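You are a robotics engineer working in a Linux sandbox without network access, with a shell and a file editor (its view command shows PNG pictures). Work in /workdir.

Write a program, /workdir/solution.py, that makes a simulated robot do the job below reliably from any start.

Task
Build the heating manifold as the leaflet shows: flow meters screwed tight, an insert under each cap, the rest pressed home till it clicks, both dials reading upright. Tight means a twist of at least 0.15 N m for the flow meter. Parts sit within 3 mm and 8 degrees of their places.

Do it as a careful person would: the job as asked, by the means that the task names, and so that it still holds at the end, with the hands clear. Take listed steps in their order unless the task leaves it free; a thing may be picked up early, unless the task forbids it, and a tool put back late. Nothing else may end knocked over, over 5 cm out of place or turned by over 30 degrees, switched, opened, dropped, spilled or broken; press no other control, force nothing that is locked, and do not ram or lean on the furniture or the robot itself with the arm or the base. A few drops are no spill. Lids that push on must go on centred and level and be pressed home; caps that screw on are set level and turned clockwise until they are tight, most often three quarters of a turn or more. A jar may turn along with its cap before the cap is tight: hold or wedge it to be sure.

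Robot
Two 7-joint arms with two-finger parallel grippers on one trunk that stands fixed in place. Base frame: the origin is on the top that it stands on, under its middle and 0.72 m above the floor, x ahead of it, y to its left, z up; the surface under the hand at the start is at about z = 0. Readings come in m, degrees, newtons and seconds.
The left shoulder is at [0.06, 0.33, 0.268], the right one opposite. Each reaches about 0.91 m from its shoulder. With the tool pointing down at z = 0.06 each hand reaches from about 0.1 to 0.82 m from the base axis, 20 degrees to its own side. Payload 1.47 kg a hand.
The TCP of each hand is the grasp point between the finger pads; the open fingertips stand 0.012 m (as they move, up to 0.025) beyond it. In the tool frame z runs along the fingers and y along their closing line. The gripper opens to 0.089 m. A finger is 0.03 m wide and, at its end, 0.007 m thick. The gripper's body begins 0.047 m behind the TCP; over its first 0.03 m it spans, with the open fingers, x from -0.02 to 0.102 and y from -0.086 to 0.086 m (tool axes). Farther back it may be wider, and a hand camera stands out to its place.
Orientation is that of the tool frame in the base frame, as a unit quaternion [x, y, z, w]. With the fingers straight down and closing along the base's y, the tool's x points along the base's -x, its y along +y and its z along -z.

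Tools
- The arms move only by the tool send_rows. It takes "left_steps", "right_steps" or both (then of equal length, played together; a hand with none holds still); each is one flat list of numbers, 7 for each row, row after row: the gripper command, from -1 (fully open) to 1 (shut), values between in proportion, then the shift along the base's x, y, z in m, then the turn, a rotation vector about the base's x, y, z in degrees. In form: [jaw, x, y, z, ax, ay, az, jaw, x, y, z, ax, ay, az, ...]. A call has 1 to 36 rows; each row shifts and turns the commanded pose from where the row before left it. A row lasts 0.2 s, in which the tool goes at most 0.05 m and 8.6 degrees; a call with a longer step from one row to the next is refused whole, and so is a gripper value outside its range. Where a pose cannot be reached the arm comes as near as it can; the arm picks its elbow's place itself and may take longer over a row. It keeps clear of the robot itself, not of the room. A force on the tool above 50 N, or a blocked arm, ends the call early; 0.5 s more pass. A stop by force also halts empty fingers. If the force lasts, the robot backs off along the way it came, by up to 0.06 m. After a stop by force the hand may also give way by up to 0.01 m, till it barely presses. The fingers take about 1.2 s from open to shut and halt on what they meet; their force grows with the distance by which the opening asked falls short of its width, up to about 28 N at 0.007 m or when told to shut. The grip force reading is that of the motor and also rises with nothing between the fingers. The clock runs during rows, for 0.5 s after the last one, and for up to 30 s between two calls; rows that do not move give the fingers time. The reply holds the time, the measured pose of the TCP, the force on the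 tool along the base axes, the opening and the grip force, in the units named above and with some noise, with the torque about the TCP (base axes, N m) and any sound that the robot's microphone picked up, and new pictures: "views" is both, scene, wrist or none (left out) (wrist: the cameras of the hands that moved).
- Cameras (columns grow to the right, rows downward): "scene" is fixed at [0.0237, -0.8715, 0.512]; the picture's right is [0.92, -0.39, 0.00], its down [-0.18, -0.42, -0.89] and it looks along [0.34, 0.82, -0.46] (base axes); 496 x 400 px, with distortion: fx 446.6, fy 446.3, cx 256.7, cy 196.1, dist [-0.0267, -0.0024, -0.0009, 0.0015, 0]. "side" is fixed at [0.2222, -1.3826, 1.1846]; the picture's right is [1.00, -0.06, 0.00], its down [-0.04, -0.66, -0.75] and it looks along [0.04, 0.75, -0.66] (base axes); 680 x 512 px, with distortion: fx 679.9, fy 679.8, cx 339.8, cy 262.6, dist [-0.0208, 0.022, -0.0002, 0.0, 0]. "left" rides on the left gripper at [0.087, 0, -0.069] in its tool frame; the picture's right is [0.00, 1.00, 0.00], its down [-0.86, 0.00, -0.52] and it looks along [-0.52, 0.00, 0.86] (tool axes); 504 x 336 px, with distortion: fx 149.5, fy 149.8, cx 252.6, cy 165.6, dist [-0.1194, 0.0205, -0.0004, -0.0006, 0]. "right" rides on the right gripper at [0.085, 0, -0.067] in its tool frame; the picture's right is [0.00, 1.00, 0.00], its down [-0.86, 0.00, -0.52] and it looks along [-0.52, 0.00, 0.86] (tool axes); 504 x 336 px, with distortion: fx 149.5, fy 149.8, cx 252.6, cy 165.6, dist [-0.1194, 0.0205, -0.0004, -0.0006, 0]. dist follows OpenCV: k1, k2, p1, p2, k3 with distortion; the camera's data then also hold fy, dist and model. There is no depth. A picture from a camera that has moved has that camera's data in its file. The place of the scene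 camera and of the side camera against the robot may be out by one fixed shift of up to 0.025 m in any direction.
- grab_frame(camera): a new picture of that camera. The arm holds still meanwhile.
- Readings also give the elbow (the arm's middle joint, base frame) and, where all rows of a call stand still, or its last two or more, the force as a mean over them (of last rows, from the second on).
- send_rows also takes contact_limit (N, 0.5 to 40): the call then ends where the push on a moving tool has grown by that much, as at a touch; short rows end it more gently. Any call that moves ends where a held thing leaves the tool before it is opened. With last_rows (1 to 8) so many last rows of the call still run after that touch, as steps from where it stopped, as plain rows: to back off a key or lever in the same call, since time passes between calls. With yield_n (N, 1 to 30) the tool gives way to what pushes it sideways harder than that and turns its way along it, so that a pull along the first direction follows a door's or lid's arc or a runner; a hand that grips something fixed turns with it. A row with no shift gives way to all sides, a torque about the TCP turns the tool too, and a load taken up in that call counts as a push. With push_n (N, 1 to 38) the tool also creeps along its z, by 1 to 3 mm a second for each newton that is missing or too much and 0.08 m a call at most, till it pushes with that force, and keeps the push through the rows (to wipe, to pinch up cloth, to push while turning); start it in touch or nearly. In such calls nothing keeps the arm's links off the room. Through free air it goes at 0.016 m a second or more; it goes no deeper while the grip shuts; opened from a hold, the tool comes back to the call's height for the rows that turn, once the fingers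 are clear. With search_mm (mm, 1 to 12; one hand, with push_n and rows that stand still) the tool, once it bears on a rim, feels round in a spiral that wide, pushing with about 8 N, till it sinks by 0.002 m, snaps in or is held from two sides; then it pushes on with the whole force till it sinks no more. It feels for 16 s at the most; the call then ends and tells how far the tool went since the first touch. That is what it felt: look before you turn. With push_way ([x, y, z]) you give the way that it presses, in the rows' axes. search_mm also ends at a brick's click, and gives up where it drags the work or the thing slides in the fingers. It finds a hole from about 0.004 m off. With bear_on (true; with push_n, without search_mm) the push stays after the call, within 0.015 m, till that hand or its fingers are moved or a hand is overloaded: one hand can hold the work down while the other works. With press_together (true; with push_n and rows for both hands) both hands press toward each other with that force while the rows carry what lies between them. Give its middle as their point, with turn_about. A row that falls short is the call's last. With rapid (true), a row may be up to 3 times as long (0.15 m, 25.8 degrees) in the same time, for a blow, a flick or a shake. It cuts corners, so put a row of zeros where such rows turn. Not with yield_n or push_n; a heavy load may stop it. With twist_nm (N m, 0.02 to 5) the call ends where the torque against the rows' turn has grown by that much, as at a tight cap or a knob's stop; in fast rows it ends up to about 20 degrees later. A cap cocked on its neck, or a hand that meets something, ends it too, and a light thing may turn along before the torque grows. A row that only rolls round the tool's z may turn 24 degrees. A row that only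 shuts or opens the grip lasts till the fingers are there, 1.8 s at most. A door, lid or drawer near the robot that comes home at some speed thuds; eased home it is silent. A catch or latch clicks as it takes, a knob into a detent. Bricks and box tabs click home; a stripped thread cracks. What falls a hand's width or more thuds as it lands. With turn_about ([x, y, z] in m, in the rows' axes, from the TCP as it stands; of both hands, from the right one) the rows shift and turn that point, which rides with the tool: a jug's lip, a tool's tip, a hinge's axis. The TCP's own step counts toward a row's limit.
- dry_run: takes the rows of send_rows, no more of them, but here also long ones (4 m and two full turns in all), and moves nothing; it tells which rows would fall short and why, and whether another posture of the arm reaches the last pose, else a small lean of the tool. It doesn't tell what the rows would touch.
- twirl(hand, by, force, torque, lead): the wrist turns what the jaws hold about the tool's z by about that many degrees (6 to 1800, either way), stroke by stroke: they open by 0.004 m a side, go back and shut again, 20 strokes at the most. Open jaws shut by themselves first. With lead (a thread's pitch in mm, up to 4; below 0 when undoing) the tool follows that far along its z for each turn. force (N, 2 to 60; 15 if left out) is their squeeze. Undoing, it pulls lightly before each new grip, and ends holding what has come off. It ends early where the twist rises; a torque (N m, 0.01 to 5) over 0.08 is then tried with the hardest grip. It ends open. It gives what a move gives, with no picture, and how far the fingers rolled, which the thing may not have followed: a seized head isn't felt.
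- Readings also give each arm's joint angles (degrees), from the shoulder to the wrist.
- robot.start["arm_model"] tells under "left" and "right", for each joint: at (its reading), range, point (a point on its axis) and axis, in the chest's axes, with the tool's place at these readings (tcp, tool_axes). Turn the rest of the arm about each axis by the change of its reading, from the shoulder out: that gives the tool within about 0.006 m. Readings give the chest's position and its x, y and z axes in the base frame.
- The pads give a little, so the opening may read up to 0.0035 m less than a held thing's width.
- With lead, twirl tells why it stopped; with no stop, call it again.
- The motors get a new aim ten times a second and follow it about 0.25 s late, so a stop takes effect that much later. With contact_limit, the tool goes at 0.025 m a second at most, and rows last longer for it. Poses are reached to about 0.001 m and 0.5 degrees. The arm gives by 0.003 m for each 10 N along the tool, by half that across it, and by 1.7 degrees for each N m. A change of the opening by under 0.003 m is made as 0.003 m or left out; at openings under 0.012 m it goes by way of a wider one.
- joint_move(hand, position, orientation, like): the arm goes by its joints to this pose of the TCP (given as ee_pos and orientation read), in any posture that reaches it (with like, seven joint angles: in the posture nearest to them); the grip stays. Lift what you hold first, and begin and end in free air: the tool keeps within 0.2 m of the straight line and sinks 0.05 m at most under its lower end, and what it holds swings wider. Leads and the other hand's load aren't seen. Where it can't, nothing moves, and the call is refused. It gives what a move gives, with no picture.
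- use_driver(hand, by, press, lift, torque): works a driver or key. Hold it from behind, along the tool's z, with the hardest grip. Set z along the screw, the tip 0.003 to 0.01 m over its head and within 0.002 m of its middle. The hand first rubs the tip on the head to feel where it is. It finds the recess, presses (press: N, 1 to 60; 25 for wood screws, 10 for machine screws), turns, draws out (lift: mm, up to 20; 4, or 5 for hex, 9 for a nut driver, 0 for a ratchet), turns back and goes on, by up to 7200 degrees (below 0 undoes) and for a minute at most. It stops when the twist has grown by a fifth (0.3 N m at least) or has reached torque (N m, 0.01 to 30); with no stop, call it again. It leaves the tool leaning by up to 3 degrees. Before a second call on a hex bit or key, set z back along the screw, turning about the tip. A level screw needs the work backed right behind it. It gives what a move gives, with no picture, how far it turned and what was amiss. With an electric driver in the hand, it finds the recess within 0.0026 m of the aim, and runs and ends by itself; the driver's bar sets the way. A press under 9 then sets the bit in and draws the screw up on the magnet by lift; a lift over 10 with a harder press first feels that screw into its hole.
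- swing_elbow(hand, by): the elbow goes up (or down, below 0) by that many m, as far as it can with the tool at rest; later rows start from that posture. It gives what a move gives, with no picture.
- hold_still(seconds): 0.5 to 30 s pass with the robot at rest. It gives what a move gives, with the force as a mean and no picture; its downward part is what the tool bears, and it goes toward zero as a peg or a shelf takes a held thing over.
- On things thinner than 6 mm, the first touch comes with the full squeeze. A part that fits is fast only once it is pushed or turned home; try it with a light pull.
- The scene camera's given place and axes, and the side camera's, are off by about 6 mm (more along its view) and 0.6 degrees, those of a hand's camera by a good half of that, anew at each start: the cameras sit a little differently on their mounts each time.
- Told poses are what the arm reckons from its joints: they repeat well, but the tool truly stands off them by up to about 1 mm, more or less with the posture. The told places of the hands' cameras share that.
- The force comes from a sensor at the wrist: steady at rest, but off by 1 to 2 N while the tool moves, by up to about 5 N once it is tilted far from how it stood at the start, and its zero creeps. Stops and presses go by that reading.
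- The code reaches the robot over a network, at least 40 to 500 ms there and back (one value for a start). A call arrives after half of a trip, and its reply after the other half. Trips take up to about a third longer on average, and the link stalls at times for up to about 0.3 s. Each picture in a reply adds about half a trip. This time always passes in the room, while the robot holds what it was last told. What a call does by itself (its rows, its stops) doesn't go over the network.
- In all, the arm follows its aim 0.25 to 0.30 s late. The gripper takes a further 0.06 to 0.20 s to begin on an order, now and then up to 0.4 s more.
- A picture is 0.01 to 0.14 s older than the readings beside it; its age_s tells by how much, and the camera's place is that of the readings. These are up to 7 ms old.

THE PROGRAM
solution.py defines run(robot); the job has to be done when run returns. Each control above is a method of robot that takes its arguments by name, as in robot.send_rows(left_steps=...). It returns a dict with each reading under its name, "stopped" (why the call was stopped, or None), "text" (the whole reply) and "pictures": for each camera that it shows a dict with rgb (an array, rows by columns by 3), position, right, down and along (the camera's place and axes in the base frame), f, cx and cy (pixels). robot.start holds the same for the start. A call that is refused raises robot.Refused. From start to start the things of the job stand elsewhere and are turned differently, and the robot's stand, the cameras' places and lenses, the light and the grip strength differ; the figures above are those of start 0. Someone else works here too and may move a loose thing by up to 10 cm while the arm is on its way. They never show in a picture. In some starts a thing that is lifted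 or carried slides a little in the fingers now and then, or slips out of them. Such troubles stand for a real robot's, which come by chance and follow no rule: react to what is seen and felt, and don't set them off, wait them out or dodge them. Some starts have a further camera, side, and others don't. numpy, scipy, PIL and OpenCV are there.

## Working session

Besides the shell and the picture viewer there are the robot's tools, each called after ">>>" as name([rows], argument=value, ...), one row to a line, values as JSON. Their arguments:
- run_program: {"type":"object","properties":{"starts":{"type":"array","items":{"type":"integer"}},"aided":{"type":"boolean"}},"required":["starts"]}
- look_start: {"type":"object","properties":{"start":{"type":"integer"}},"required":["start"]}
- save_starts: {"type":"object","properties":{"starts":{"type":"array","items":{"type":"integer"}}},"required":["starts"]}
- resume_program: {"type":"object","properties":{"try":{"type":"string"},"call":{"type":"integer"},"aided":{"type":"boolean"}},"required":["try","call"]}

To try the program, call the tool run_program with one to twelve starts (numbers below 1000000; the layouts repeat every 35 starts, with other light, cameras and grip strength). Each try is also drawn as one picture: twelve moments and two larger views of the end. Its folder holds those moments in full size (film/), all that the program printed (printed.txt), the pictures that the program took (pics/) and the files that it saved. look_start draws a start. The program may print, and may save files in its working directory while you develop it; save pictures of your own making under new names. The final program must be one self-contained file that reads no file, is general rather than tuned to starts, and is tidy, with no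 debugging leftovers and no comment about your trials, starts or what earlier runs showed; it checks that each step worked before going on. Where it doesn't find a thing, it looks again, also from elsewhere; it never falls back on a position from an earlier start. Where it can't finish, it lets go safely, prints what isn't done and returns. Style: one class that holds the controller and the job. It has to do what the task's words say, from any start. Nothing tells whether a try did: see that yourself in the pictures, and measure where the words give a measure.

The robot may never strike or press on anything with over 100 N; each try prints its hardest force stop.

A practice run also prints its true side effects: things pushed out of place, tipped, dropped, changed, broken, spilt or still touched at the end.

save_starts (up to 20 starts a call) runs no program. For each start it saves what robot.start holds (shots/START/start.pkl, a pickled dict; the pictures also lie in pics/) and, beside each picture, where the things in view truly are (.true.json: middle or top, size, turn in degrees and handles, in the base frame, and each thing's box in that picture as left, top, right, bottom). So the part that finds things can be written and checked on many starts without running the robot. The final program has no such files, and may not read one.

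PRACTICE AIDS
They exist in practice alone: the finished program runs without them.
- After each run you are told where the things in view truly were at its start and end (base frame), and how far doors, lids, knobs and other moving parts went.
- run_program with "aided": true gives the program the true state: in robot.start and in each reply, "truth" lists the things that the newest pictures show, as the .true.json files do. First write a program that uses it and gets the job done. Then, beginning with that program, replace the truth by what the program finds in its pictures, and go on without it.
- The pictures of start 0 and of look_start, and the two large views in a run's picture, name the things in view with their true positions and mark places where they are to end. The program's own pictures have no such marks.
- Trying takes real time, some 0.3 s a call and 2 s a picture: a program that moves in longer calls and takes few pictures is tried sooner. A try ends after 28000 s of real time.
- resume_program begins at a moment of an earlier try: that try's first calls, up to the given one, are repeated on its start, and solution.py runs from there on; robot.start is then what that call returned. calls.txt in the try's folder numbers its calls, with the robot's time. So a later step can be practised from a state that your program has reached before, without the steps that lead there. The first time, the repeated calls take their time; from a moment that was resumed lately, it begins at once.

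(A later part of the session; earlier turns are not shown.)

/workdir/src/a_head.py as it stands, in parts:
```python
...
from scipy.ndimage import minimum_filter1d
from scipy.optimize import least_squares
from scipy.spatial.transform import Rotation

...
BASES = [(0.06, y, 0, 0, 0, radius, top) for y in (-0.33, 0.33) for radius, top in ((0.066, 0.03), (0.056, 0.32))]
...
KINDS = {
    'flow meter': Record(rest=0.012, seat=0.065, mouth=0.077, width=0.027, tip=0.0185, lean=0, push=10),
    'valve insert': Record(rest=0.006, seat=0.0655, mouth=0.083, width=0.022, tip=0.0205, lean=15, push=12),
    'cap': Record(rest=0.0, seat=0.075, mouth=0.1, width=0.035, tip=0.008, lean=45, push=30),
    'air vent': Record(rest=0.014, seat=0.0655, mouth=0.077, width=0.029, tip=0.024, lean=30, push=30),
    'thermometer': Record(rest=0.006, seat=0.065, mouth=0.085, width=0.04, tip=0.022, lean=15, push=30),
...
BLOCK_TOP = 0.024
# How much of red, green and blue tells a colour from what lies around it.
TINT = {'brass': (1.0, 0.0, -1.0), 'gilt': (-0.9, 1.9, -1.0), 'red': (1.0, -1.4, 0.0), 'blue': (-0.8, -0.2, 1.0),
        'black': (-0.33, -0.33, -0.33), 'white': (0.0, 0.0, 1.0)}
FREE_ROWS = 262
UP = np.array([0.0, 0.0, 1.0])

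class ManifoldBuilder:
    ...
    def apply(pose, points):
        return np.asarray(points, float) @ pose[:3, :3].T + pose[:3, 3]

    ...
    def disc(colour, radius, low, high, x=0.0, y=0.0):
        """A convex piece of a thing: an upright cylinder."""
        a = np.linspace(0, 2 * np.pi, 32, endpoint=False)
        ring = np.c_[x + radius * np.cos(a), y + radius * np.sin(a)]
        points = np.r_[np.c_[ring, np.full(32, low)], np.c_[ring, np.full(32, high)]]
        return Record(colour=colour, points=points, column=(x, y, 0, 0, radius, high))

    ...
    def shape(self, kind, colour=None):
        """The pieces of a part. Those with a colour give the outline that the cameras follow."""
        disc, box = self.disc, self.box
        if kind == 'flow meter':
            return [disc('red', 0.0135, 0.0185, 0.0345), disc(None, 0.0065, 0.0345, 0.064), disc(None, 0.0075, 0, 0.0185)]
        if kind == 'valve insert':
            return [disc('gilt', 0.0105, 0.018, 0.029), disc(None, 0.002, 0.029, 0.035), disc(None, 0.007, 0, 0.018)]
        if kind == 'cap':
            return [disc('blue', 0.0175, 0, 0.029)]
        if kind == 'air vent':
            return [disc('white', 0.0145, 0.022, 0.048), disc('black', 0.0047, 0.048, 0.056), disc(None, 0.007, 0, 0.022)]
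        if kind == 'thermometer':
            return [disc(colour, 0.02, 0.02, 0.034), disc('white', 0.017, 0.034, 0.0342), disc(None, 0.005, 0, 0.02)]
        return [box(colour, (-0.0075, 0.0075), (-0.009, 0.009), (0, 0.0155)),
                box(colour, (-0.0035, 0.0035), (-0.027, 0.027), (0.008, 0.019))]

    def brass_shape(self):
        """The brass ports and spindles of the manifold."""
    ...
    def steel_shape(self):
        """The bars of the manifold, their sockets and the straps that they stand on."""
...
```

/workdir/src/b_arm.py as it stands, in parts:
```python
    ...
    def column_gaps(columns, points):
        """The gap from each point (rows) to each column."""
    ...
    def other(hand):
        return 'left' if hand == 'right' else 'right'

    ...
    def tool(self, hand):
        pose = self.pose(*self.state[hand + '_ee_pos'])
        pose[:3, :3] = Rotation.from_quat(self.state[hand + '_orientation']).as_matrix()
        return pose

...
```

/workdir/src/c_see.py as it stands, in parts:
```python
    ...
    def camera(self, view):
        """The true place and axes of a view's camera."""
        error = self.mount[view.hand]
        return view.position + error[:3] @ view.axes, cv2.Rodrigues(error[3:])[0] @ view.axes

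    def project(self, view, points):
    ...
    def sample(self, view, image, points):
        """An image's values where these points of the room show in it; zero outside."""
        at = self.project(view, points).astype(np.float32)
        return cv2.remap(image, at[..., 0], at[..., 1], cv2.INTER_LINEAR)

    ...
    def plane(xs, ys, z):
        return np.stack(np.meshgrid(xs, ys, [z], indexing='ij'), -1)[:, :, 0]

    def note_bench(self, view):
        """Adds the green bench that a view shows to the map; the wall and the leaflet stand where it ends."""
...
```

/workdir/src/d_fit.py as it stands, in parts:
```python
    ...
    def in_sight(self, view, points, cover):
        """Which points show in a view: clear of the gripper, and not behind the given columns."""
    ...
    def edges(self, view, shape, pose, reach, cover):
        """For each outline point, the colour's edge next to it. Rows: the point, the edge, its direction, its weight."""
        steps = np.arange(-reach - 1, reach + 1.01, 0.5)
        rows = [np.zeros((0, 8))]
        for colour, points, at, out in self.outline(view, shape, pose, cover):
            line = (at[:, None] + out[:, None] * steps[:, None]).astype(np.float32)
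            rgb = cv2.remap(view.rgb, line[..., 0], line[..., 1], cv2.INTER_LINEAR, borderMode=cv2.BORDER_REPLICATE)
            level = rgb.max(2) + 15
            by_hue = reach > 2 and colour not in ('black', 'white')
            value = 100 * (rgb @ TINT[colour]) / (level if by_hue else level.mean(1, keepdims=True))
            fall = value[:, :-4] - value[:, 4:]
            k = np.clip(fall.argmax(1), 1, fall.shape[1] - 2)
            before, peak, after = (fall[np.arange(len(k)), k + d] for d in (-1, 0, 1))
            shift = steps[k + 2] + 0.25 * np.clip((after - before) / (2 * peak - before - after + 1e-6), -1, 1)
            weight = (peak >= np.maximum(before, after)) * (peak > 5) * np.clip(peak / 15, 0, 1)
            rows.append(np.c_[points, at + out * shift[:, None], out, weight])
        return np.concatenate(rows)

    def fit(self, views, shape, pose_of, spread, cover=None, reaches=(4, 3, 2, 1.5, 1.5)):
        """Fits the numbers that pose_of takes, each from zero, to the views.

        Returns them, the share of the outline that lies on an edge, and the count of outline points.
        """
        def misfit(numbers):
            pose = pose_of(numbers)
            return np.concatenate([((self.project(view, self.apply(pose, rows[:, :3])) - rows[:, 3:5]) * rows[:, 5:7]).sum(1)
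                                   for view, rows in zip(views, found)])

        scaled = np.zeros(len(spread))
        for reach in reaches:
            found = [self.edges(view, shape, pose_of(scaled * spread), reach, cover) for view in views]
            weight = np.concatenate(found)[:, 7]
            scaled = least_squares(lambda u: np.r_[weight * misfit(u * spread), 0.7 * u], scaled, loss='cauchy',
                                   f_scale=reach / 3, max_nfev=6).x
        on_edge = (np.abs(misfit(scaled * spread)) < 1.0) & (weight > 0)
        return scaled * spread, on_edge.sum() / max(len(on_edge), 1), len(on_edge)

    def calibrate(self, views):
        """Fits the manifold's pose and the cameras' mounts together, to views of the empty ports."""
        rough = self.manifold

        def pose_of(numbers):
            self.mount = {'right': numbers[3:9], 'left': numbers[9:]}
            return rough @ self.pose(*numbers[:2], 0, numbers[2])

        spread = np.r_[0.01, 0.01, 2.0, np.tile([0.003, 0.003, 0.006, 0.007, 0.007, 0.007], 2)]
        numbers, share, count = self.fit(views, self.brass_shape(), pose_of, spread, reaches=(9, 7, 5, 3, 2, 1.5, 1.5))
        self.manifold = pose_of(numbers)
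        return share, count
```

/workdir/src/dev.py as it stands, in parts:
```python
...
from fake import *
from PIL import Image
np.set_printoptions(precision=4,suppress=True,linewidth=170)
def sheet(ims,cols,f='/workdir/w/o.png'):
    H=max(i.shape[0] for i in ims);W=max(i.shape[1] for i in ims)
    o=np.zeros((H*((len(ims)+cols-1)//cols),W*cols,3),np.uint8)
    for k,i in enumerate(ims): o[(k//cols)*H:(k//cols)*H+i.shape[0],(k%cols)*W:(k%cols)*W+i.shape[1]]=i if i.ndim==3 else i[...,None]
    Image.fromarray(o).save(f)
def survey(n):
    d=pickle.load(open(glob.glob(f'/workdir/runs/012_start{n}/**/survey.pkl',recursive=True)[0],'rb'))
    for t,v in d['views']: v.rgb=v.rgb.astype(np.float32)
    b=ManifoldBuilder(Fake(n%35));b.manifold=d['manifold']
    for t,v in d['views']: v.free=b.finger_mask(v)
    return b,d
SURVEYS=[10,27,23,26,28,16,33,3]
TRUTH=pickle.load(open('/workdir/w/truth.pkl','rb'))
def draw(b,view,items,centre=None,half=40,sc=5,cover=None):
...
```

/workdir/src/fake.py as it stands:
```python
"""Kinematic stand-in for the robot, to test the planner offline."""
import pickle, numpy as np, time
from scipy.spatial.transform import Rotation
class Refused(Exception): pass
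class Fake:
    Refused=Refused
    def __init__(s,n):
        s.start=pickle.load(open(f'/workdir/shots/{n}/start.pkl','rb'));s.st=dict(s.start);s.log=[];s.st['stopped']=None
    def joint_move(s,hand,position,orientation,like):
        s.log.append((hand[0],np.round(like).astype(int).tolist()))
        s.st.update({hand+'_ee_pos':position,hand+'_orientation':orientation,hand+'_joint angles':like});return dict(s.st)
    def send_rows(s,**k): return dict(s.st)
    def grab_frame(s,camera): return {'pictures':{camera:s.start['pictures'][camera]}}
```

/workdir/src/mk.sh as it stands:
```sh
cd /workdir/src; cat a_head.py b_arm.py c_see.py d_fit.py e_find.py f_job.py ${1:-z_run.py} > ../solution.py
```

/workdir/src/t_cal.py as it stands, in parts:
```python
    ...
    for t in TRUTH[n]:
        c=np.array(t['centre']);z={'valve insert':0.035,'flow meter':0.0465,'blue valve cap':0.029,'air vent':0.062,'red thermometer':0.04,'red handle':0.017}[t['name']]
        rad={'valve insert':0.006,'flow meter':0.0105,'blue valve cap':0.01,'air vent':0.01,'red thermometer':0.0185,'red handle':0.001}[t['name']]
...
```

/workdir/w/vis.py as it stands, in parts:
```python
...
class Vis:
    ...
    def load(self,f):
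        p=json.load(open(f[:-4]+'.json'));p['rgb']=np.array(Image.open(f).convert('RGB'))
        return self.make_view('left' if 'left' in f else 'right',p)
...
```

```bash
cd /workdir/src; sed -i "s/'gilt': (-0.9, 1.9, -1.0)/'gilt': (-0.3, 1.3, -1.0)/" a_head.py
cat > e_find.py <<'E'
    # ---------------------------------------------------------------- finding the parts

    @staticmethod
    def colour_maps(view):
        """For each colour, how surely each free pixel has it."""
        red, green, blue = cv2.split(view.rgb)
        level = view.rgb.max(2) + 5
        hue = {colour: view.rgb @ np.float32(TINT[colour]) / level for colour in ('red', 'blue', 'gilt')}
        maps = {'red': np.minimum(hue['red'] / 0.15 + 0.2, (blue / (green + 5) - 0.65) / 0.1),
                'blue': (hue['blue'] - 0.12) / 0.2,
                'gilt': np.minimum((hue['gilt'] - 0.17) / 0.12, (red - 0.95 * green) / level / 0.05),
                'white': 1.4 - 10 * np.ptp(view.rgb, axis=2) / level,
                'wood': np.minimum((red - 1.08 * green) / level / 0.05, (green - 1.06 * blue) / level / 0.05)}
        return {colour: np.clip(value, 0, 1) * view.free for colour, value in maps.items()}

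    @staticmethod
    def ring_mean(image, inner, outer):
        """The mean of a map of the bench over a ring around each of its cells."""
        span = int(outer / CELL) + 1
        radius = np.hypot(*np.mgrid[-span:span + 1, -span:span + 1]) * CELL
        kernel = ((radius >= inner) & (radius <= outer)).astype(np.float32)
        return cv2.filter2D(image, -1, kernel / kernel.sum())

    def find_blocks(self, view, wood, xs, ys):
        """The wooden blocks in a view, as columns."""
        top, foot = (cv2.morphologyEx((self.sample(view, wood, self.plane(xs, ys, z)) > 0.5).astype(np.uint8),
                                      cv2.MORPH_OPEN, np.ones((3, 3), np.uint8)) for z in (BLOCK_TOP, 0))
        masks = []
        for mask in (top, foot):
            filled = np.zeros_like(mask)
            for contour in cv2.findContours(cv2.morphologyEx(mask, cv2.MORPH_CLOSE, np.ones((5, 5), np.uint8)),
                                            cv2.RETR_EXTERNAL, cv2.CHAIN_APPROX_SIMPLE)[0]:
                if cv2.contourArea(contour) * CELL ** 2 > 0.002:
                    cv2.fillConvexPoly(filled, cv2.convexHull(contour), 1)
            masks.append(filled)
        blocks = []
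        for contour in cv2.findContours(masks[0] & masks[1], cv2.RETR_EXTERNAL, cv2.CHAIN_APPROX_SIMPLE)[0]:
            (i, j), (a, b), yaw = cv2.minAreaRect(np.ascontiguousarray(contour[:, 0, ::-1]))
            if min(a, b) * CELL > 0.03:
                blocks.append((xs[0] + i * CELL, ys[0] + j * CELL, yaw, (a + 1) * CELL / 2, (b + 1) * CELL / 2, 0, BLOCK_TOP))
        return blocks

    def guesses(self, view, maps, xs, ys):
        """Places where a part may stand, from the colours at the height of its top."""
        def level(colour, z):
            return self.sample(view, maps[colour], self.plane(xs, ys, z))

        mean = self.ring_mean
        gilt, vent, face = level('gilt', 0.033), level('white', 0.058), level('white', 0.04)
        scores = {('cap', 'blue'): mean(level('blue', 0.016), 0, 0.019),
                  ('flow meter', 'red'): mean(level('red', 0.041), 0, 0.015),
                  ('valve insert', None): 1.5 * (mean(gilt, 0, 0.011) - mean(gilt, 0.016, 0.022)),
                  ('air vent', None): mean(vent, 0, 0.016) - 0.5 * mean(vent, 0.022, 0.028)}
        for colour in ('red', 'blue'):
            scores['handle', colour] = 2 * mean(level(colour, 0.012), 0, 0.016)
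            scores['thermometer', colour] = np.minimum(mean(face, 0, 0.017), 8 * mean(level(colour, 0.038), 0.016, 0.023))
        for (kind, colour), score in scores.items():
            score = cv2.GaussianBlur(score, (0, 0), 1.5)
            peaks = np.argwhere((score > 0.25) & (score == cv2.dilate(score, np.ones((13, 13), np.uint8))))
            for i, j in peaks[np.argsort(-score[tuple(peaks.T)])][:12]:
                yaw = 0
                if kind == 'handle':
                    around = np.arange(-0.03, 0.0301, CELL)
                    patch = self.sample(view, maps[colour], self.plane(xs[i] + around, ys[j] + around, 0.014))
                    moments = cv2.moments(patch * (np.hypot(around, around[:, None]) < 0.03))
                    yaw = -np.degrees(np.arctan2(2 * moments['mu11'], moments['mu20'] - moments['mu02'])) / 2
                yield kind, colour, self.pose(xs[i], ys[j], KINDS[kind].rest, yaw)

    def cover(self, without=None):
        """The columns that may hide something from a camera."""
        columns = BASES + self.columns(self.steel_shape() + self.brass_shape(), self.manifold)
        for part in self.parts:
            if part.fitted and part is not without:
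                columns += self.columns(part.shape, part.pose)
        return np.array(columns)

    def measure(self, view, kind, colour, guess, cover):
        """Fits a part that stands near a guessed pose; None where its outline isn't there."""
        shape = self.shape(kind, colour)
        spread = (0.004, 0.004, 8.0 if kind == 'handle' else 0.0)
        numbers, share, count = self.fit([view], shape, lambda n: guess @ self.pose(n[0], n[1], 0, n[2]), spread, cover)
        pose = guess @ self.pose(numbers[0], numbers[1], 0, numbers[2])
        if share < 0.55 or count < 16 or np.hypot(*numbers[:2]) > 0.012:
            return None
        return Record(kind=kind, colour=colour, shape=shape, pose=pose, fitted=False, share=share, count=count, view=view,
                      range=np.linalg.norm(pose[:3, 3] - view.position))

    def find_parts(self, view):
        """The blocks and the loose parts that a view shows."""
        x, y = view.tool[:2, 3]
        xs, ys = np.arange(0.02, 0.62, CELL), np.arange(y - 0.28, y + 0.28, CELL)
        maps, cover = self.colour_maps(view), self.cover()
        blocks = self.find_blocks(view, maps['wood'], xs, ys)
        found = []
        for kind, colour, guess in self.guesses(view, maps, xs, ys):
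            foot = guess[None, :3, 3] * (1, 1, 0)
            on_block = bool(blocks) and self.column_gaps(np.array(blocks), foot).min() < 0.004
            if on_block != (KINDS[kind].rest > 0) or foot[0, 0] > np.interp(foot[0, 1], self.bench_y, self.back_edge) + 0.04:
                continue
            if self.column_gaps(cover, foot + 0.04 * UP).min() > 0.002:
                found.append(self.measure(view, kind, colour, guess, cover))
        parts = []
        for part in sorted(filter(None, found), key=lambda part: -part.share * np.sqrt(part.count)):
            if all(np.linalg.norm(part.pose[:2, 3] - other.pose[:2, 3]) > 0.022 for other in parts):
                parts.append(part)
        return blocks, parts

E
python3 - <<'E'
s=open('a_head.py').read()
s=s.replace("FREE_ROWS = 262","FREE_ROWS = 262\nCELL = 0.002")
open('a_head.py','w').write(s)
E
sh mk.sh z_survey.py
cat > t_det.py <<'E'
from dev import *
cal=pickle.load(open('cal.pkl','rb'));E={};ims=[]
for n in SURVEYS:
    b,d=survey(n);b.manifold,b.mount=cal[n];t=time.time()
    for k,v in d['views']: b.note_bench(v)
    T=[(t['name'].replace('blue valve ','').replace('red ',''),np.array(t['centre'][:2])) for t in TRUTH[n]]
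    hit=np.zeros(len(T),int);extra=[]
    for i,(k,v) in enumerate(d['views']):
        blocks,parts=b.find_parts(v)
        for p in parts:
            j=[j for j,(name,c) in enumerate(T) if name==p.kind and np.linalg.norm(c-p.pose[:2,3])<0.01]
            if j: hit[j[0]]+=1;E.setdefault(p.kind,[]).append((*((p.pose[:2,3]-T[j[0]][1])*1000),p.share,p.count,p.range))
            else:
                if p.colour!='blue' or p.kind=='cap': ims.append(draw(b,v,[(p.shape,p.pose)],p.pose[:3,3]+[0,0,.02],25,4))
                extra.append(f"{p.kind[:4]}{(p.colour or ' ')[0]}({p.pose[0,3]:.3f},{p.pose[1,3]:.3f}){p.share:.2f}")
    print(n,round(time.time()-t,1),hit,' '.join(sorted(extra)))
for k,e in E.items():
    e=np.array(e);r=np.hypot(e[:,0],e[:,1]);print(k,len(e),'err',np.percentile(r,[50,90,100]).round(1),'share',np.percentile(e[:,2],[0,10,50]).round(2),'count',np.percentile(e[:,3],[0,50]),'near err',np.percentile(r[e[:,4]<0.28],[50,90,100]).round(1))
if ims: sheet(ims,7)
E
python3 t_det.py
```

```text
10 3.5 [2 3 3 4 2 5 3 6 4 3 6 8 2 3 3 1] handb(0.358,-0.245)0.76 handb(0.358,-0.246)0.67 handb(0.359,-0.247)0.81 handb(0.362,-0.245)0.85 handb(0.363,-0.247)0.85 handb(0.364,-0.246)0.86 therb(0.212,-0.463)0.69 therb(0.212,-0.464)0.86
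27 3.3 [2 3 3 4 2 4 3 4 3 8 4 5 1 3 6 1] handb(0.409,-0.202)0.86 handb(0.410,-0.204)0.89 handb(0.415,-0.200)0.94 handb(0.416,-0.201)0.82 handb(0.417,-0.200)0.83 therb(0.251,-0.476)0.85 therb(0.252,-0.470)0.83 therb(0.254,-0.471)0.82
23 3.1 [3 3 3 2 2 4 2 5 3 5 3 6 3 3 6 1] handb(0.472,-0.256)0.94 handb(0.472,-0.258)0.88 handb(0.474,-0.253)0.82 handb(0.474,-0.255)0.69 handb(0.549,-0.227)0.69 therb(0.229,-0.548)1.00
26 2.9 [2 2 2 0 2 2 4 2 5 6 3 4 3 3 5 1] handb(0.417,-0.409)0.72 handb(0.418,-0.410)0.60 handb(0.418,-0.411)0.83 handb(0.419,-0.410)0.98 handb(0.419,-0.410)1.00 therb(0.220,-0.623)0.83 therb(0.220,-0.624)0.66 therb(0.221,-0.624)0.78
28 2.9 [2 2 1 0 2 4 2 1 3 6 4 4 0 3 5 1] capb(0.166,-0.144)1.00 handb(0.489,-0.049)0.93 handb(0.489,-0.052)0.80 handb(0.490,-0.054)0.84 handb(0.492,-0.051)0.68 handb(0.492,-0.055)1.00 handb(0.496,-0.049)0.82 therb(0.373,-0.360)0.90 therb(0.373,-0.361)0.78 therb(0.381,-0.365)0.82
16 2.8 [2 2 2 2 2 5 2 9 3 7 3 6 2 3 7 1] handb(0.409,0.089)0.98 handb(0.411,0.089)0.87 handb(0.411,0.090)0.86 handb(0.415,0.076)0.69 therb(0.202,-0.133)0.84 therb(0.205,-0.134)0.80
33 3.0 [2 2 4 4 2 6 4 4 4 4 4 5 1 2 4 1] handb(0.413,-0.365)1.00 handb(0.416,-0.366)0.86 handb(0.417,-0.366)0.95 handb(0.418,-0.365)0.83 handb(0.418,-0.367)0.86 therb(0.157,-0.531)0.70 therb(0.157,-0.531)0.84
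3 2.8 [2 2 2 3 2 5 2 7 2 4 3 5 2 3 7 2] handb(0.404,-0.048)0.88 handb(0.405,-0.048)1.00 handb(0.406,-0.048)0.85 therb(0.261,-0.233)0.68 therb(0.261,-0.235)0.87 therb(0.262,-0.234)0.67
cap 159 err [1.9 3.9 9.4] share [0.55 0.64 0.91] count [16. 35.] near err [1.4 3.1 4.6]
flow meter 95 err [1.5 3.4 5.6] share [0.71 0.91 1.  ] count [17. 27.] near err [1.2 2.3 2.9]
valve insert 75 err [1.9 4.3 7. ] share [0.56 0.59 0.75] count [17. 24.] near err [1.6 2.9 4.4]
thermometer 23 err [1.5 2.7 5. ] share [0.56 0.63 0.79] count [48. 70.] near err [0.9 1.1 1.2]Traceback (most recent call last):
  File "/workdir/src/t_det.py", line 18, in <module>
    e=np.array(e);r=np.hypot(e[:,0],e[:,1]);print(k,len(e),'err',np.percentile(r,[50,90,100]).round(1),'share',np.percentile(e[:,2],[0,10,50]).round(2),'count',np.percentile(e[:,3],[0,50]),'near err',np.percentile(r[e[:,4]<0.28],[50,90,100]).round(1))
                                                                                                                                                                                                        ~~~~~~~~~~~~~^^^^^^^^^^^^^^^^^^^^^^^^^^^^
    return _quantile_unchecked(
        a, q, axis, out, overwrite_input, method, keepdims, weights)
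    return _ureduce(a,
                    func=_quantile_ureduce_func,
    ...<5 lines>...
                    overwrite_input=overwrite_input,
                    method=method)
    r = func(a, **kwargs)
    result = _quantile(arr,
                       quantiles=q,
    ...<2 lines>...
                       out=out,
                       weights=wgt)
    slices_having_nans = np.isnan(arr[-1, ...])
                                  ~~~^^^^^^^^^
IndexError: index -1 is out of bounds for axis 0 with size 0
```

```bash
cd /workdir/src; cat > t_cal2.py <<'E'
from dev import *
cal=pickle.load(open('cal.pkl','rb'))
for n in SURVEYS:
    b,d=survey(n);b.manifold,b.mount=cal[n];m0={h:v.copy() for h,v in b.mount.items()};M0=b.manifold.copy()
    views=[v for k,v in d['views']];f0=[v.focal.copy() for v in views];d0=[v.dist.copy() for v in views]
    items=[]
    for t in TRUTH[n]:
        k=t['name'].replace('blue valve ','').replace('red ','')
        if k in('cap','flow meter','thermometer'): items.append((b.shape(k,'red'),b.pose(*t['centre'][:2],KINDS[k].rest)))
    for lens in (0,1):
        x=np.zeros(19)
        def setp(x):
            b.mount={'right':m0['right']+x[3:9],'left':m0['left']+x[9:15]}
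            for v,f,dd in zip(views,f0,d0):
                i=15 if v.hand=='right' else 17;v.focal=f*(1+lens*x[i]);v.dist=dd+[lens*x[i+1],0,0,0,0]
            return M0@b.pose(x[0],x[1],0,x[2]*57.3)
        for reach in (3,2,1.5,1.5):
            M=setp(x);cov=b.cover();F=[]
            for v in views:
                F.append((v,None,b.edges(v,b.brass_shape(),M,reach,None)))
                for sh,P in items: F.append((v,P,b.edges(v,sh,P,reach,cov)))
            F=[f for f in F if len(f[2])]
            def res(x):
                M=setp(x)
                return np.concatenate([r[:,7]*((b.project(v,b.apply(M if P is None else P,r[:,:3]))-r[:,3:5])*r[:,5:7]).sum(1) for v,P,r in F]+[x*1])
            s=least_squares(res,x,loss='cauchy',f_scale=0.5,x_scale=0.001,max_nfev=15);x=s.x
        M=setp(x)
        print(n,lens,round(s.cost),'man',(M[:2,3]*1000).round(1),round(b.yaw(M),2),'d',(x[3:9]*1000).round(1),(x[9:15]*1000).round(1),x[15:].round(3) if lens else '')
E
python3 t_cal2.py
```

```text
10 0 241 man [323.6   7.3] 0.11 d [-0.9  0.6  0.4 -0.6 -6.5  8.6] [-0.4 -0.6 -0.4  2.1 -3.6 11.1] 
10 1 240 man [323.6   7.2] 0.11 d [-0.8  0.6  0.1 -0.5 -6.3  8.5] [-0.4 -0.6 -0.5  2.4 -3.3 11.2] [ 0.002 -0.     0.001 -0.   ]
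27 0 212 man [323.3   7.3] -0.01 d [-0.4  1.9  0.4 -5.6 -5.  12.6] [ 1.   3.   0.8 -8.7  2.8 18.7] 
27 1 218 man [323.2   7.3] -0.01 d [-0.5  1.8  0.  -5.4 -5.1 12.5] [-0.2  0.1 -3.3 -0.2 -1.6 19.9] [ 0.002  0.     0.015 -0.001]
23 0 252 man [323.4 -93.1] -0.03 d [ 1.3 -1.  -0.5  6.2  6.3 -0.9] [ 0.9  1.6  0.1 -6.8  4.8 -3.6] 
23 1 254 man [323.4 -93.2] -0.02 d [ 1.3 -1.2 -1.9  7.3  6.  -0.8] [ 0.3  0.9 -2.3 -3.2  2.4 -3.4] [ 0.007 -0.     0.012 -0.001]
26 0 276 man [ 323.1 -192. ] 0.02 d [-0.9 -1.1 -0.2  5.4 -3.4 -0.6] [-0.7  0.1  0.  -0.6 -2.9 -1.1] 
26 1 264 man [ 323.1 -192. ] 0.02 d [-0.5 -1.2 -2.4  5.7 -1.3 -0.6] [-1.3 -0.7 -3.5  3.1 -5.6 -1.1] [ 0.012  0.     0.019 -0.003]
28 0 242 man [323.2 106.8] -0.0 d [ 0.5 -0.8 -0.   2.5  2.6 -3.5] [  1.    5.2   1.  -21.2   5.4  -8.1] 
28 1 240 man [323.1 106.8] -0.04 d [ 0.7 -0.9 -0.9  3.2  3.8 -3.5] [  1.1   4.4  -0.7 -17.8   5.7  -8.1] [0.003 0.001 0.008 0.   ]
16 0 256 man [323.4 307.5] 0.11 d [ 1.  -0.8 -0.3  3.5  6.7 -6.8] [ 0.8  1.8 -0.3 -4.1  5.1 -8.1] 
16 1 251 man [323.3 307.5] 0.11 d [ 1.  -0.8 -0.3  3.6  6.7 -6.7] [ 0.4  2.   0.  -4.3  3.6 -8.6] [ 0.001 -0.     0.001 -0.002]
33 0 263 man [323.9 -92.5] 0.21 d [ 0.8 -0.5 -0.5  1.9  4.5 -2.8] [ 1.6 -0.9 -0.2  5.2  6.9 -0.7] 
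33 1 265 man [323.8 -92.5] 0.22 d [ 0.7 -0.4 -0.3  1.3  4.4 -2.7] [ 1.7 -0.9 -0.   4.9  6.9 -0.8] [-0.002  0.001 -0.001  0.   ]
3 0 234 man [322.3 207.6] -0.03 d [-0.5  0.4  0.  -1.1 -2.6  2. ] [ 0.3 -0.4  0.3  1.2  1.1  0.7] 
3 1 231 man [322.3 207.6] -0.03 d [-0.6  0.2 -0.6 -0.4 -2.9  2.1] [ 0.3 -0.1  1.1 -0.1  1.1  0.6] [ 0.004 -0.001 -0.005  0.001]
```

```bash
cd /workdir/src; python3 - <<'E'
s=open('d_fit.py').read()
old=s[s.index("            scaled = least_squares("):s.index("        on_edge = ")]
new='''            for _ in range(3):
                off = misfit(scaled * spread)
                slopes = np.array([misfit((scaled + 0.01 * unit) * spread) - off for unit in np.eye(len(spread))]) / 0.01
                weighted = slopes * weight ** 2 / (1 + (3 * off / reach) ** 2)
                scaled -= np.linalg.solve(weighted @ slopes.T + 0.3 * np.eye(len(spread)), weighted @ off + 0.3 * scaled)
'''
s=s.replace(old,new);open('d_fit.py','w').write(s)
s=open('a_head.py').read();s=s.replace("from scipy.optimize import least_squares\n","");open('a_head.py','w').write(s)
s=open('dev.py').read();s=s.replace("from PIL import Image","from PIL import Image\nfrom scipy.optimize import least_squares");open('dev.py','w').write(s)
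E
sh mk.sh z_survey.py; python3 t_cal.py | head -8; sed -i "s/,'near err'.*$/)/" t_det.py; python3 t_det.py | cut -c1-330
```

```text
10 [   0.85 1732.  ] [0.3235 0.0073] -0.51 [ 2.6 -3.6 -4.7  3.6  3.5 -0.8] [ 2.5 -0.8  0.9  1.1 -2.3 -7.6] 0.4
27 [   0.86 1745.  ] [0.3232 0.0074] -0.78 [  1.8  -0.9  -0.1  12.3   7.3 -11.3] [  0.9   0.3  -2.5  10.3   0.2 -18.1] 0.4
23 [   0.92 1848.  ] [ 0.3234 -0.0932] 0.17 [ 0.   0.8  2.8  4.1 -7.9 -3.5] [ 0.2  0.  -3.  11.5 -4.8  4.5] 0.4
26 [   0.82 1780.  ] [ 0.323 -0.192] 0.01 [-4.7 -2.6  2.8  6.4 10.7 -2.3] [ 0.3 -4.1 -4.7 10.8  5.6 -5.4] 0.4
28 [   0.79 1840.  ] [0.3233 0.1066] 0.35 [-1.2 -1.2  4.1 -0.9 -8.4 12.2] [ 2.3 -4.5  2.8 12.7 -4.4  7.4] 0.4
16 [   0.82 1671.  ] [0.323  0.3077] 0.53 [ 1.8  0.8 -3.7 -1.9 -7.6  4.9] [ 3.2  0.  -3.9  3.4 -6.3 12.9] 0.4
33 [   0.83 1854.  ] [ 0.3241 -0.0927] 0.43 [-1.   0.2  4.9  6.  -0.4  2.3] [ -3.2   4.5  -1.1  -1.5 -13.    0.9] 0.4
3 [   0.89 1707.  ] [0.3224 0.2077] -0.14 [ 1.3 -0.6  3.1  0.2 -3.8 -0.3] [ 0.4  0.6 -0.1 -5.  -0.  -5.1] 0.4
10 2.2 [2 2 3 4 2 5 3 6 4 3 6 8 2 3 3 1] handb(0.358,-0.245)0.67 handb(0.358,-0.245)0.76 handb(0.359,-0.247)0.81 handb(0.362,-0.245)0.85 handb(0.363,-0.247)0.85 handb(0.364,-0.247)0.86 therb(0.212,-0.463)0.70 therb(0.212,-0.464)0.86
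27 2.1 [2 3 3 3 2 5 3 4 3 8 4 5 1 3 6 0] handb(0.410,-0.202)0.84 handb(0.411,-0.204)0.89 handb(0.415,-0.201)0.94 handb(0.416,-0.201)0.82 handb(0.417,-0.201)0.84 therb(0.251,-0.474)0.80 therb(0.252,-0.470)0.84 therb(0.254,-0.471)0.84
23 2.0 [2 3 3 2 2 4 2 5 3 5 3 6 3 3 6 1] handb(0.472,-0.249)0.56 handb(0.472,-0.256)0.84 handb(0.472,-0.258)0.88 handb(0.474,-0.254)0.82 handb(0.474,-0.255)0.62 handb(0.550,-0.227)0.62 therb(0.229,-0.548)1.00
26 1.9 [2 2 2 0 2 2 4 2 5 6 3 4 3 3 5 1] handb(0.416,-0.407)0.71 handb(0.418,-0.412)0.79 handb(0.419,-0.410)0.60 handb(0.419,-0.410)0.96 handb(0.419,-0.410)0.98 therb(0.220,-0.623)0.61 therb(0.220,-0.623)0.85 therb(0.221,-0.624)0.76
28 1.9 [2 1 0 0 2 5 2 1 3 6 4 3 0 3 5 1] handb(0.487,-0.054)0.68 handb(0.488,-0.052)0.80 handb(0.490,-0.050)0.93 handb(0.490,-0.054)0.87 handb(0.493,-0.050)0.71 handb(0.494,-0.049)0.82 handr(0.444,-0.040)0.62 therb(0.373,-0.360)0.90 therb(0.373,-0.361)0.77 therb(0.380,-0.363)0.82
16 1.9 [2 2 2 0 2 5 2 8 3 7 3 6 2 3 7 1] handb(0.409,0.089)0.98 handb(0.411,0.089)0.86 handb(0.411,0.089)0.87 therb(0.202,-0.133)0.82 therb(0.204,-0.134)0.80
33 1.9 [2 2 3 2 2 6 4 4 4 4 4 6 1 2 4 1] handb(0.413,-0.365)1.00 handb(0.417,-0.365)0.86 handb(0.417,-0.366)0.95 handb(0.418,-0.366)0.79 handb(0.418,-0.366)0.86 therb(0.157,-0.531)0.73 therb(0.157,-0.531)0.84
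3 1.9 [2 2 2 3 2 5 2 7 2 4 3 6 2 3 7 2] handb(0.404,-0.048)0.88 handb(0.405,-0.048)1.00 handb(0.406,-0.048)0.85 therb(0.261,-0.233)0.70 therb(0.261,-0.235)0.85 therb(0.262,-0.234)0.65
cap 161 err [1.9 3.8 9.5] share [0.55 0.64 0.91] count [17. 35.]
flow meter 95 err [1.5 3.2 5.2] share [0.71 0.91 1.  ] count [17. 27.]
valve insert 65 err [1.9 4.  6. ] share [0.58 0.61 0.74] count [19. 25.]
thermometer 23 err [1.4 2.6 3.7] share [0.6  0.64 0.8 ] count [48. 70.]
handle 43 err [1.7 3.7 5.5] share [0.72 0.96 1.  ] count [17. 34.]
air vent 22 err [1.5 2.5 2.9] share [0.56 0.58 0.62] count [38. 48.]
```

```bash
cd /workdir/src; python3 - <<'E'
s=open('d_fit.py').read()
s=s.replace("reaches=(4, 3, 2, 1.5, 1.5)):","reaches=(4, 3, 2, 1.5, 1.5), trust=0.3):").replace("+ 0.3 * np.eye(len(spread)), weighted @ off + 0.3 * scaled","+ trust * np.eye(len(spread)), weighted @ off + trust * scaled")
s=s.replace("def calibrate(self, views):","def calibrate(self, views, trust=10):").replace("spread, reaches=(9, 7, 5, 3, 2, 1.5, 1.5))","spread, None, (9, 7, 5, 3, 2, 1.5, 1.5), trust)")
open('d_fit.py','w').write(s)
E
sh mk.sh z_survey.py; cat > t_cal3.py <<'E'
from dev import *
for allv,trust in ((0,10),(0,30),(1,0.3),(1,10),(1,30)):
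    out=[];err=[];cal={}
    for n in SURVEYS:
        b,d=survey(n);vs=[v for k,v in d['views'] if k=='cal' or allv]
        b.calibrate(vs,trust);out.append(round(b.yaw(b.manifold),2));cov=b.cover();cal[n]=(b.manifold,b.mount)
        for t in TRUTH[n]:
            k=t['name'].replace('blue valve ','').replace('red ','')
            if k in('cap','flow meter','thermometer'):
                P=b.pose(*t['centre'][:2],KINDS[k].rest)
                for _,v in d['views']:
                    if np.linalg.norm(v.tool[:2,3]-P[:2,3])<0.09:
                        p=b.measure(v,k,'red',P,cov)
                        if p and p.share>.8: err.append(np.linalg.norm(p.pose[:2,3]-P[:2,3])*1000)
    print(allv,trust,np.array(out),len(err),np.percentile(err,[50,90,100]).round(1))
    if (allv,trust)==(1,10): pickle.dump(cal,open('cal.pkl','wb'))
E
python3 t_cal3.py
```

```text
0 10 [-0.29 -0.08  0.05  0.25 -0.15  0.13  0.26 -0.07] 53 [1.1 2.  2.9]
0 30 [-0.31 -0.03  0.04  0.28 -0.21  0.1   0.19 -0.09] 53 [1.1 2.4 3.2]
1 0.3 [ 0.18  0.12  0.03 -0.09  0.02  0.08  0.3  -0.  ] 53 [1.  1.7 2.9]
1 10 [ 0.07  0.16  0.05 -0.01 -0.    0.11  0.27 -0.02] 54 [1.  1.7 2.6]
1 30 [-0.13  0.14  0.05  0.08 -0.03  0.12  0.22 -0.05] 54 [1.1 1.8 2.5]
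```

```bash
cd /workdir/src; cat > t_show.py <<'E'
from dev import *
cal=pickle.load(open('cal.pkl','rb'));ims={'air vent':[],'valve insert':[],'thermometer':[]}
for n in SURVEYS:
    b,d=survey(n);b.manifold,b.mount=cal[n];cov=b.cover()
    for k in ims:
        T=[t for t in TRUTH[n] if k in t['name']]
        for t in (T[0],T[-1])[:1 if k[0]=='t' else 2]:
            P=b.pose(*t['centre'][:2],KINDS[k].rest)
            v=min((v for _,v in d['views'] if b.in_sight(v,P[None,:3,3]+[0,0,.03],None)[0]),key=lambda v:np.linalg.norm(v.position-P[:3,3]))
            ims[k].append(draw(b,v,[(b.shape(k,'red'),P)],P[:3,3]+[0,0,.03],20,4,cov))
sheet(sum(ims.values(),[]),8)
E
python3 t_show.py
```

```text
(no output)
```

View /workdir/w/o.png

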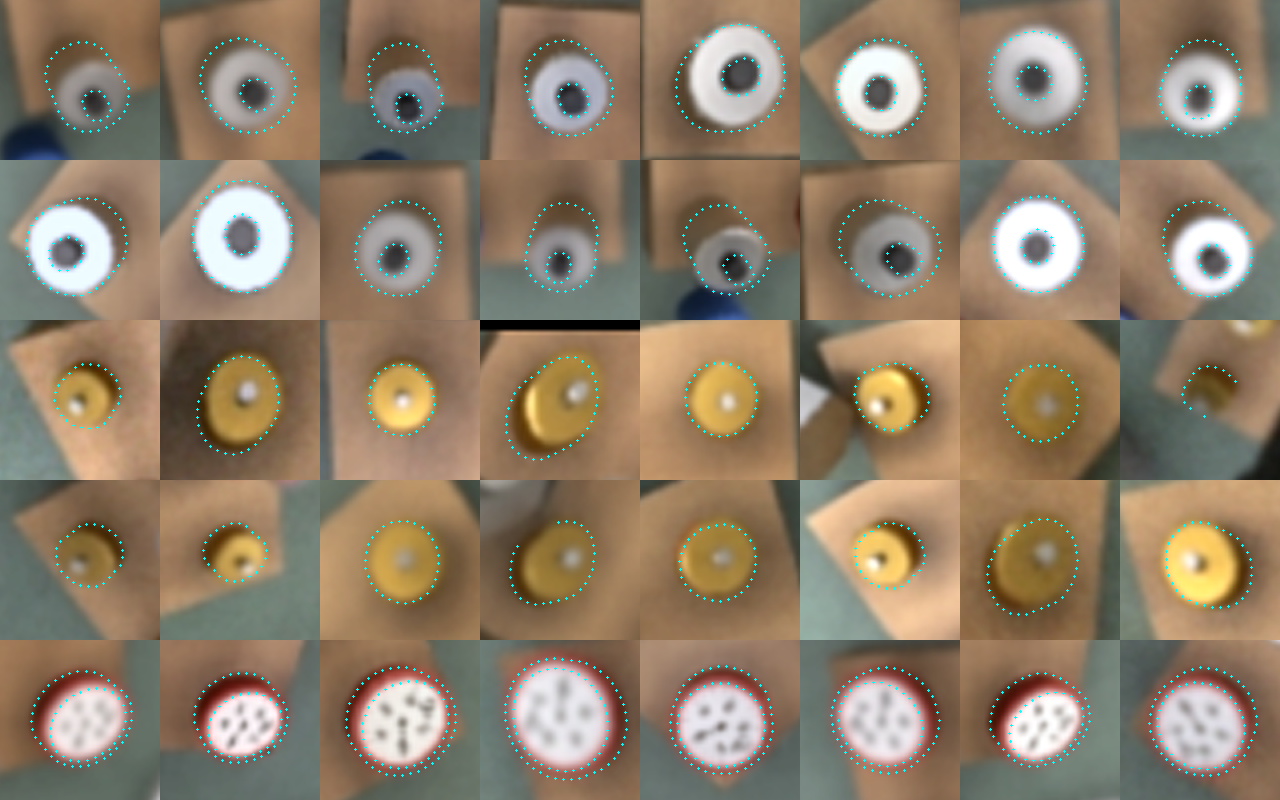

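```bash
cd /workdir/src; python3 - <<'E'
s=open('a_head.py').read()
s=s.replace("""[disc('white', 0.0145, 0.022, 0.048), disc('black', 0.0047, 0.048, 0.056), disc(None, 0.007, 0, 0.022)]""","""[disc('white', 0.014, 0.0475, 0.048), disc('black', 0.0047, 0.048, 0.056),
                    disc(None, 0.0145, 0.022, 0.0475), disc(None, 0.007, 0, 0.022)]""")
open('a_head.py','w').write(s)
s=open('d_fit.py').read()
s=s.replace("by_hue = reach > 2 and colour not in ('black', 'white')","by_hue = colour == 'gilt' or reach > 2 and colour not in ('black', 'white')")
open('d_fit.py','w').write(s)
E
sh mk.sh z_survey.py; python3 t_det.py | cut -c1-330
```

```text
10 2.6 [3 3 4 5 2 5 3 6 4 3 6 8 3 3 3 2] air  (0.201,-0.370)0.59 handb(0.360,-0.243)0.76 handb(0.360,-0.244)0.67 handb(0.361,-0.244)0.85 handb(0.361,-0.246)0.78 handb(0.362,-0.248)0.82 handb(0.363,-0.247)0.88 therb(0.212,-0.465)0.85 therb(0.213,-0.465)0.69
27 2.3 [2 3 3 4 2 5 3 6 3 8 4 5 1 3 6 2] handb(0.413,-0.200)0.94 handb(0.413,-0.201)0.83 handb(0.413,-0.201)0.83 handb(0.414,-0.198)0.82 handb(0.414,-0.201)0.87 handb(0.471,-0.189)0.56 therb(0.254,-0.472)0.78 therb(0.254,-0.473)0.89 therb(0.255,-0.472)0.85
23 2.1 [3 3 4 2 2 4 3 5 3 5 3 6 3 3 6 1] handb(0.159,-0.334)0.59 handb(0.471,-0.249)0.59 handb(0.473,-0.256)0.76 handb(0.473,-0.256)0.94 handb(0.473,-0.257)0.88 handb(0.474,-0.255)0.62 therb(0.229,-0.548)1.00
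26 2.1 [2 2 2 1 2 2 4 2 5 6 3 4 3 3 5 3] handb(0.418,-0.408)0.76 handb(0.418,-0.412)0.79 handb(0.419,-0.410)0.98 handb(0.419,-0.411)0.60 handb(0.420,-0.410)0.98 therb(0.221,-0.622)0.61 therb(0.221,-0.623)0.76 therb(0.221,-0.623)0.85
28 2.0 [2 2 2 2 2 5 2 2 3 6 4 3 0 3 5 1] handb(0.489,-0.052)0.91 handb(0.489,-0.055)0.83 handb(0.490,-0.052)0.83 handb(0.491,-0.051)0.68 handb(0.491,-0.054)0.84 handb(0.493,-0.053)0.83 handr(0.442,-0.043)0.57 therb(0.372,-0.361)0.75 therb(0.373,-0.360)0.90 therb(0.375,-0.362)0.82
16 2.1 [2 1 2 3 2 5 2 8 3 7 3 7 3 3 7 2] handb(0.410,0.087)0.87 handb(0.410,0.088)1.00 handb(0.410,0.089)0.86 handb(0.531,0.512)0.59 therb(0.202,-0.133)0.82 therb(0.203,-0.133)0.80
33 2.1 [2 2 4 4 2 6 4 4 4 4 4 7 1 2 4 2] handb(0.414,-0.366)1.00 handb(0.416,-0.363)0.83 handb(0.417,-0.366)0.95 handb(0.417,-0.367)0.86 handb(0.417,-0.367)0.86 therb(0.157,-0.531)0.74 therb(0.157,-0.531)0.84
3 2.1 [2 2 2 3 2 5 2 7 2 4 3 6 2 3 7 3] handb(0.405,-0.048)0.93 handb(0.405,-0.048)1.00 handb(0.406,-0.048)0.81 therb(0.261,-0.233)0.70 therb(0.261,-0.235)0.85 therb(0.262,-0.234)0.68
cap 166 err [1.4 2.6 5.4] share [0.55 0.65 0.91] count [17. 35.]
flow meter 96 err [1.3 2.3 2.9] share [0.69 0.92 1.  ] count [16. 27.]
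valve insert 83 err [1.2 2.3 3.5] share [0.61 0.74 0.89] count [16. 24.]
air vent 32 err [1.5 2.6 3. ] share [0.85 0.93 1.  ] count [23.  40.5]
thermometer 23 err [1.3 2.1 3.1] share [0.6  0.62 0.8 ] count [48. 70.]
handle 43 err [1.4 2.3 2.4] share [0.72 0.96 1.  ] count [17. 34.]
```

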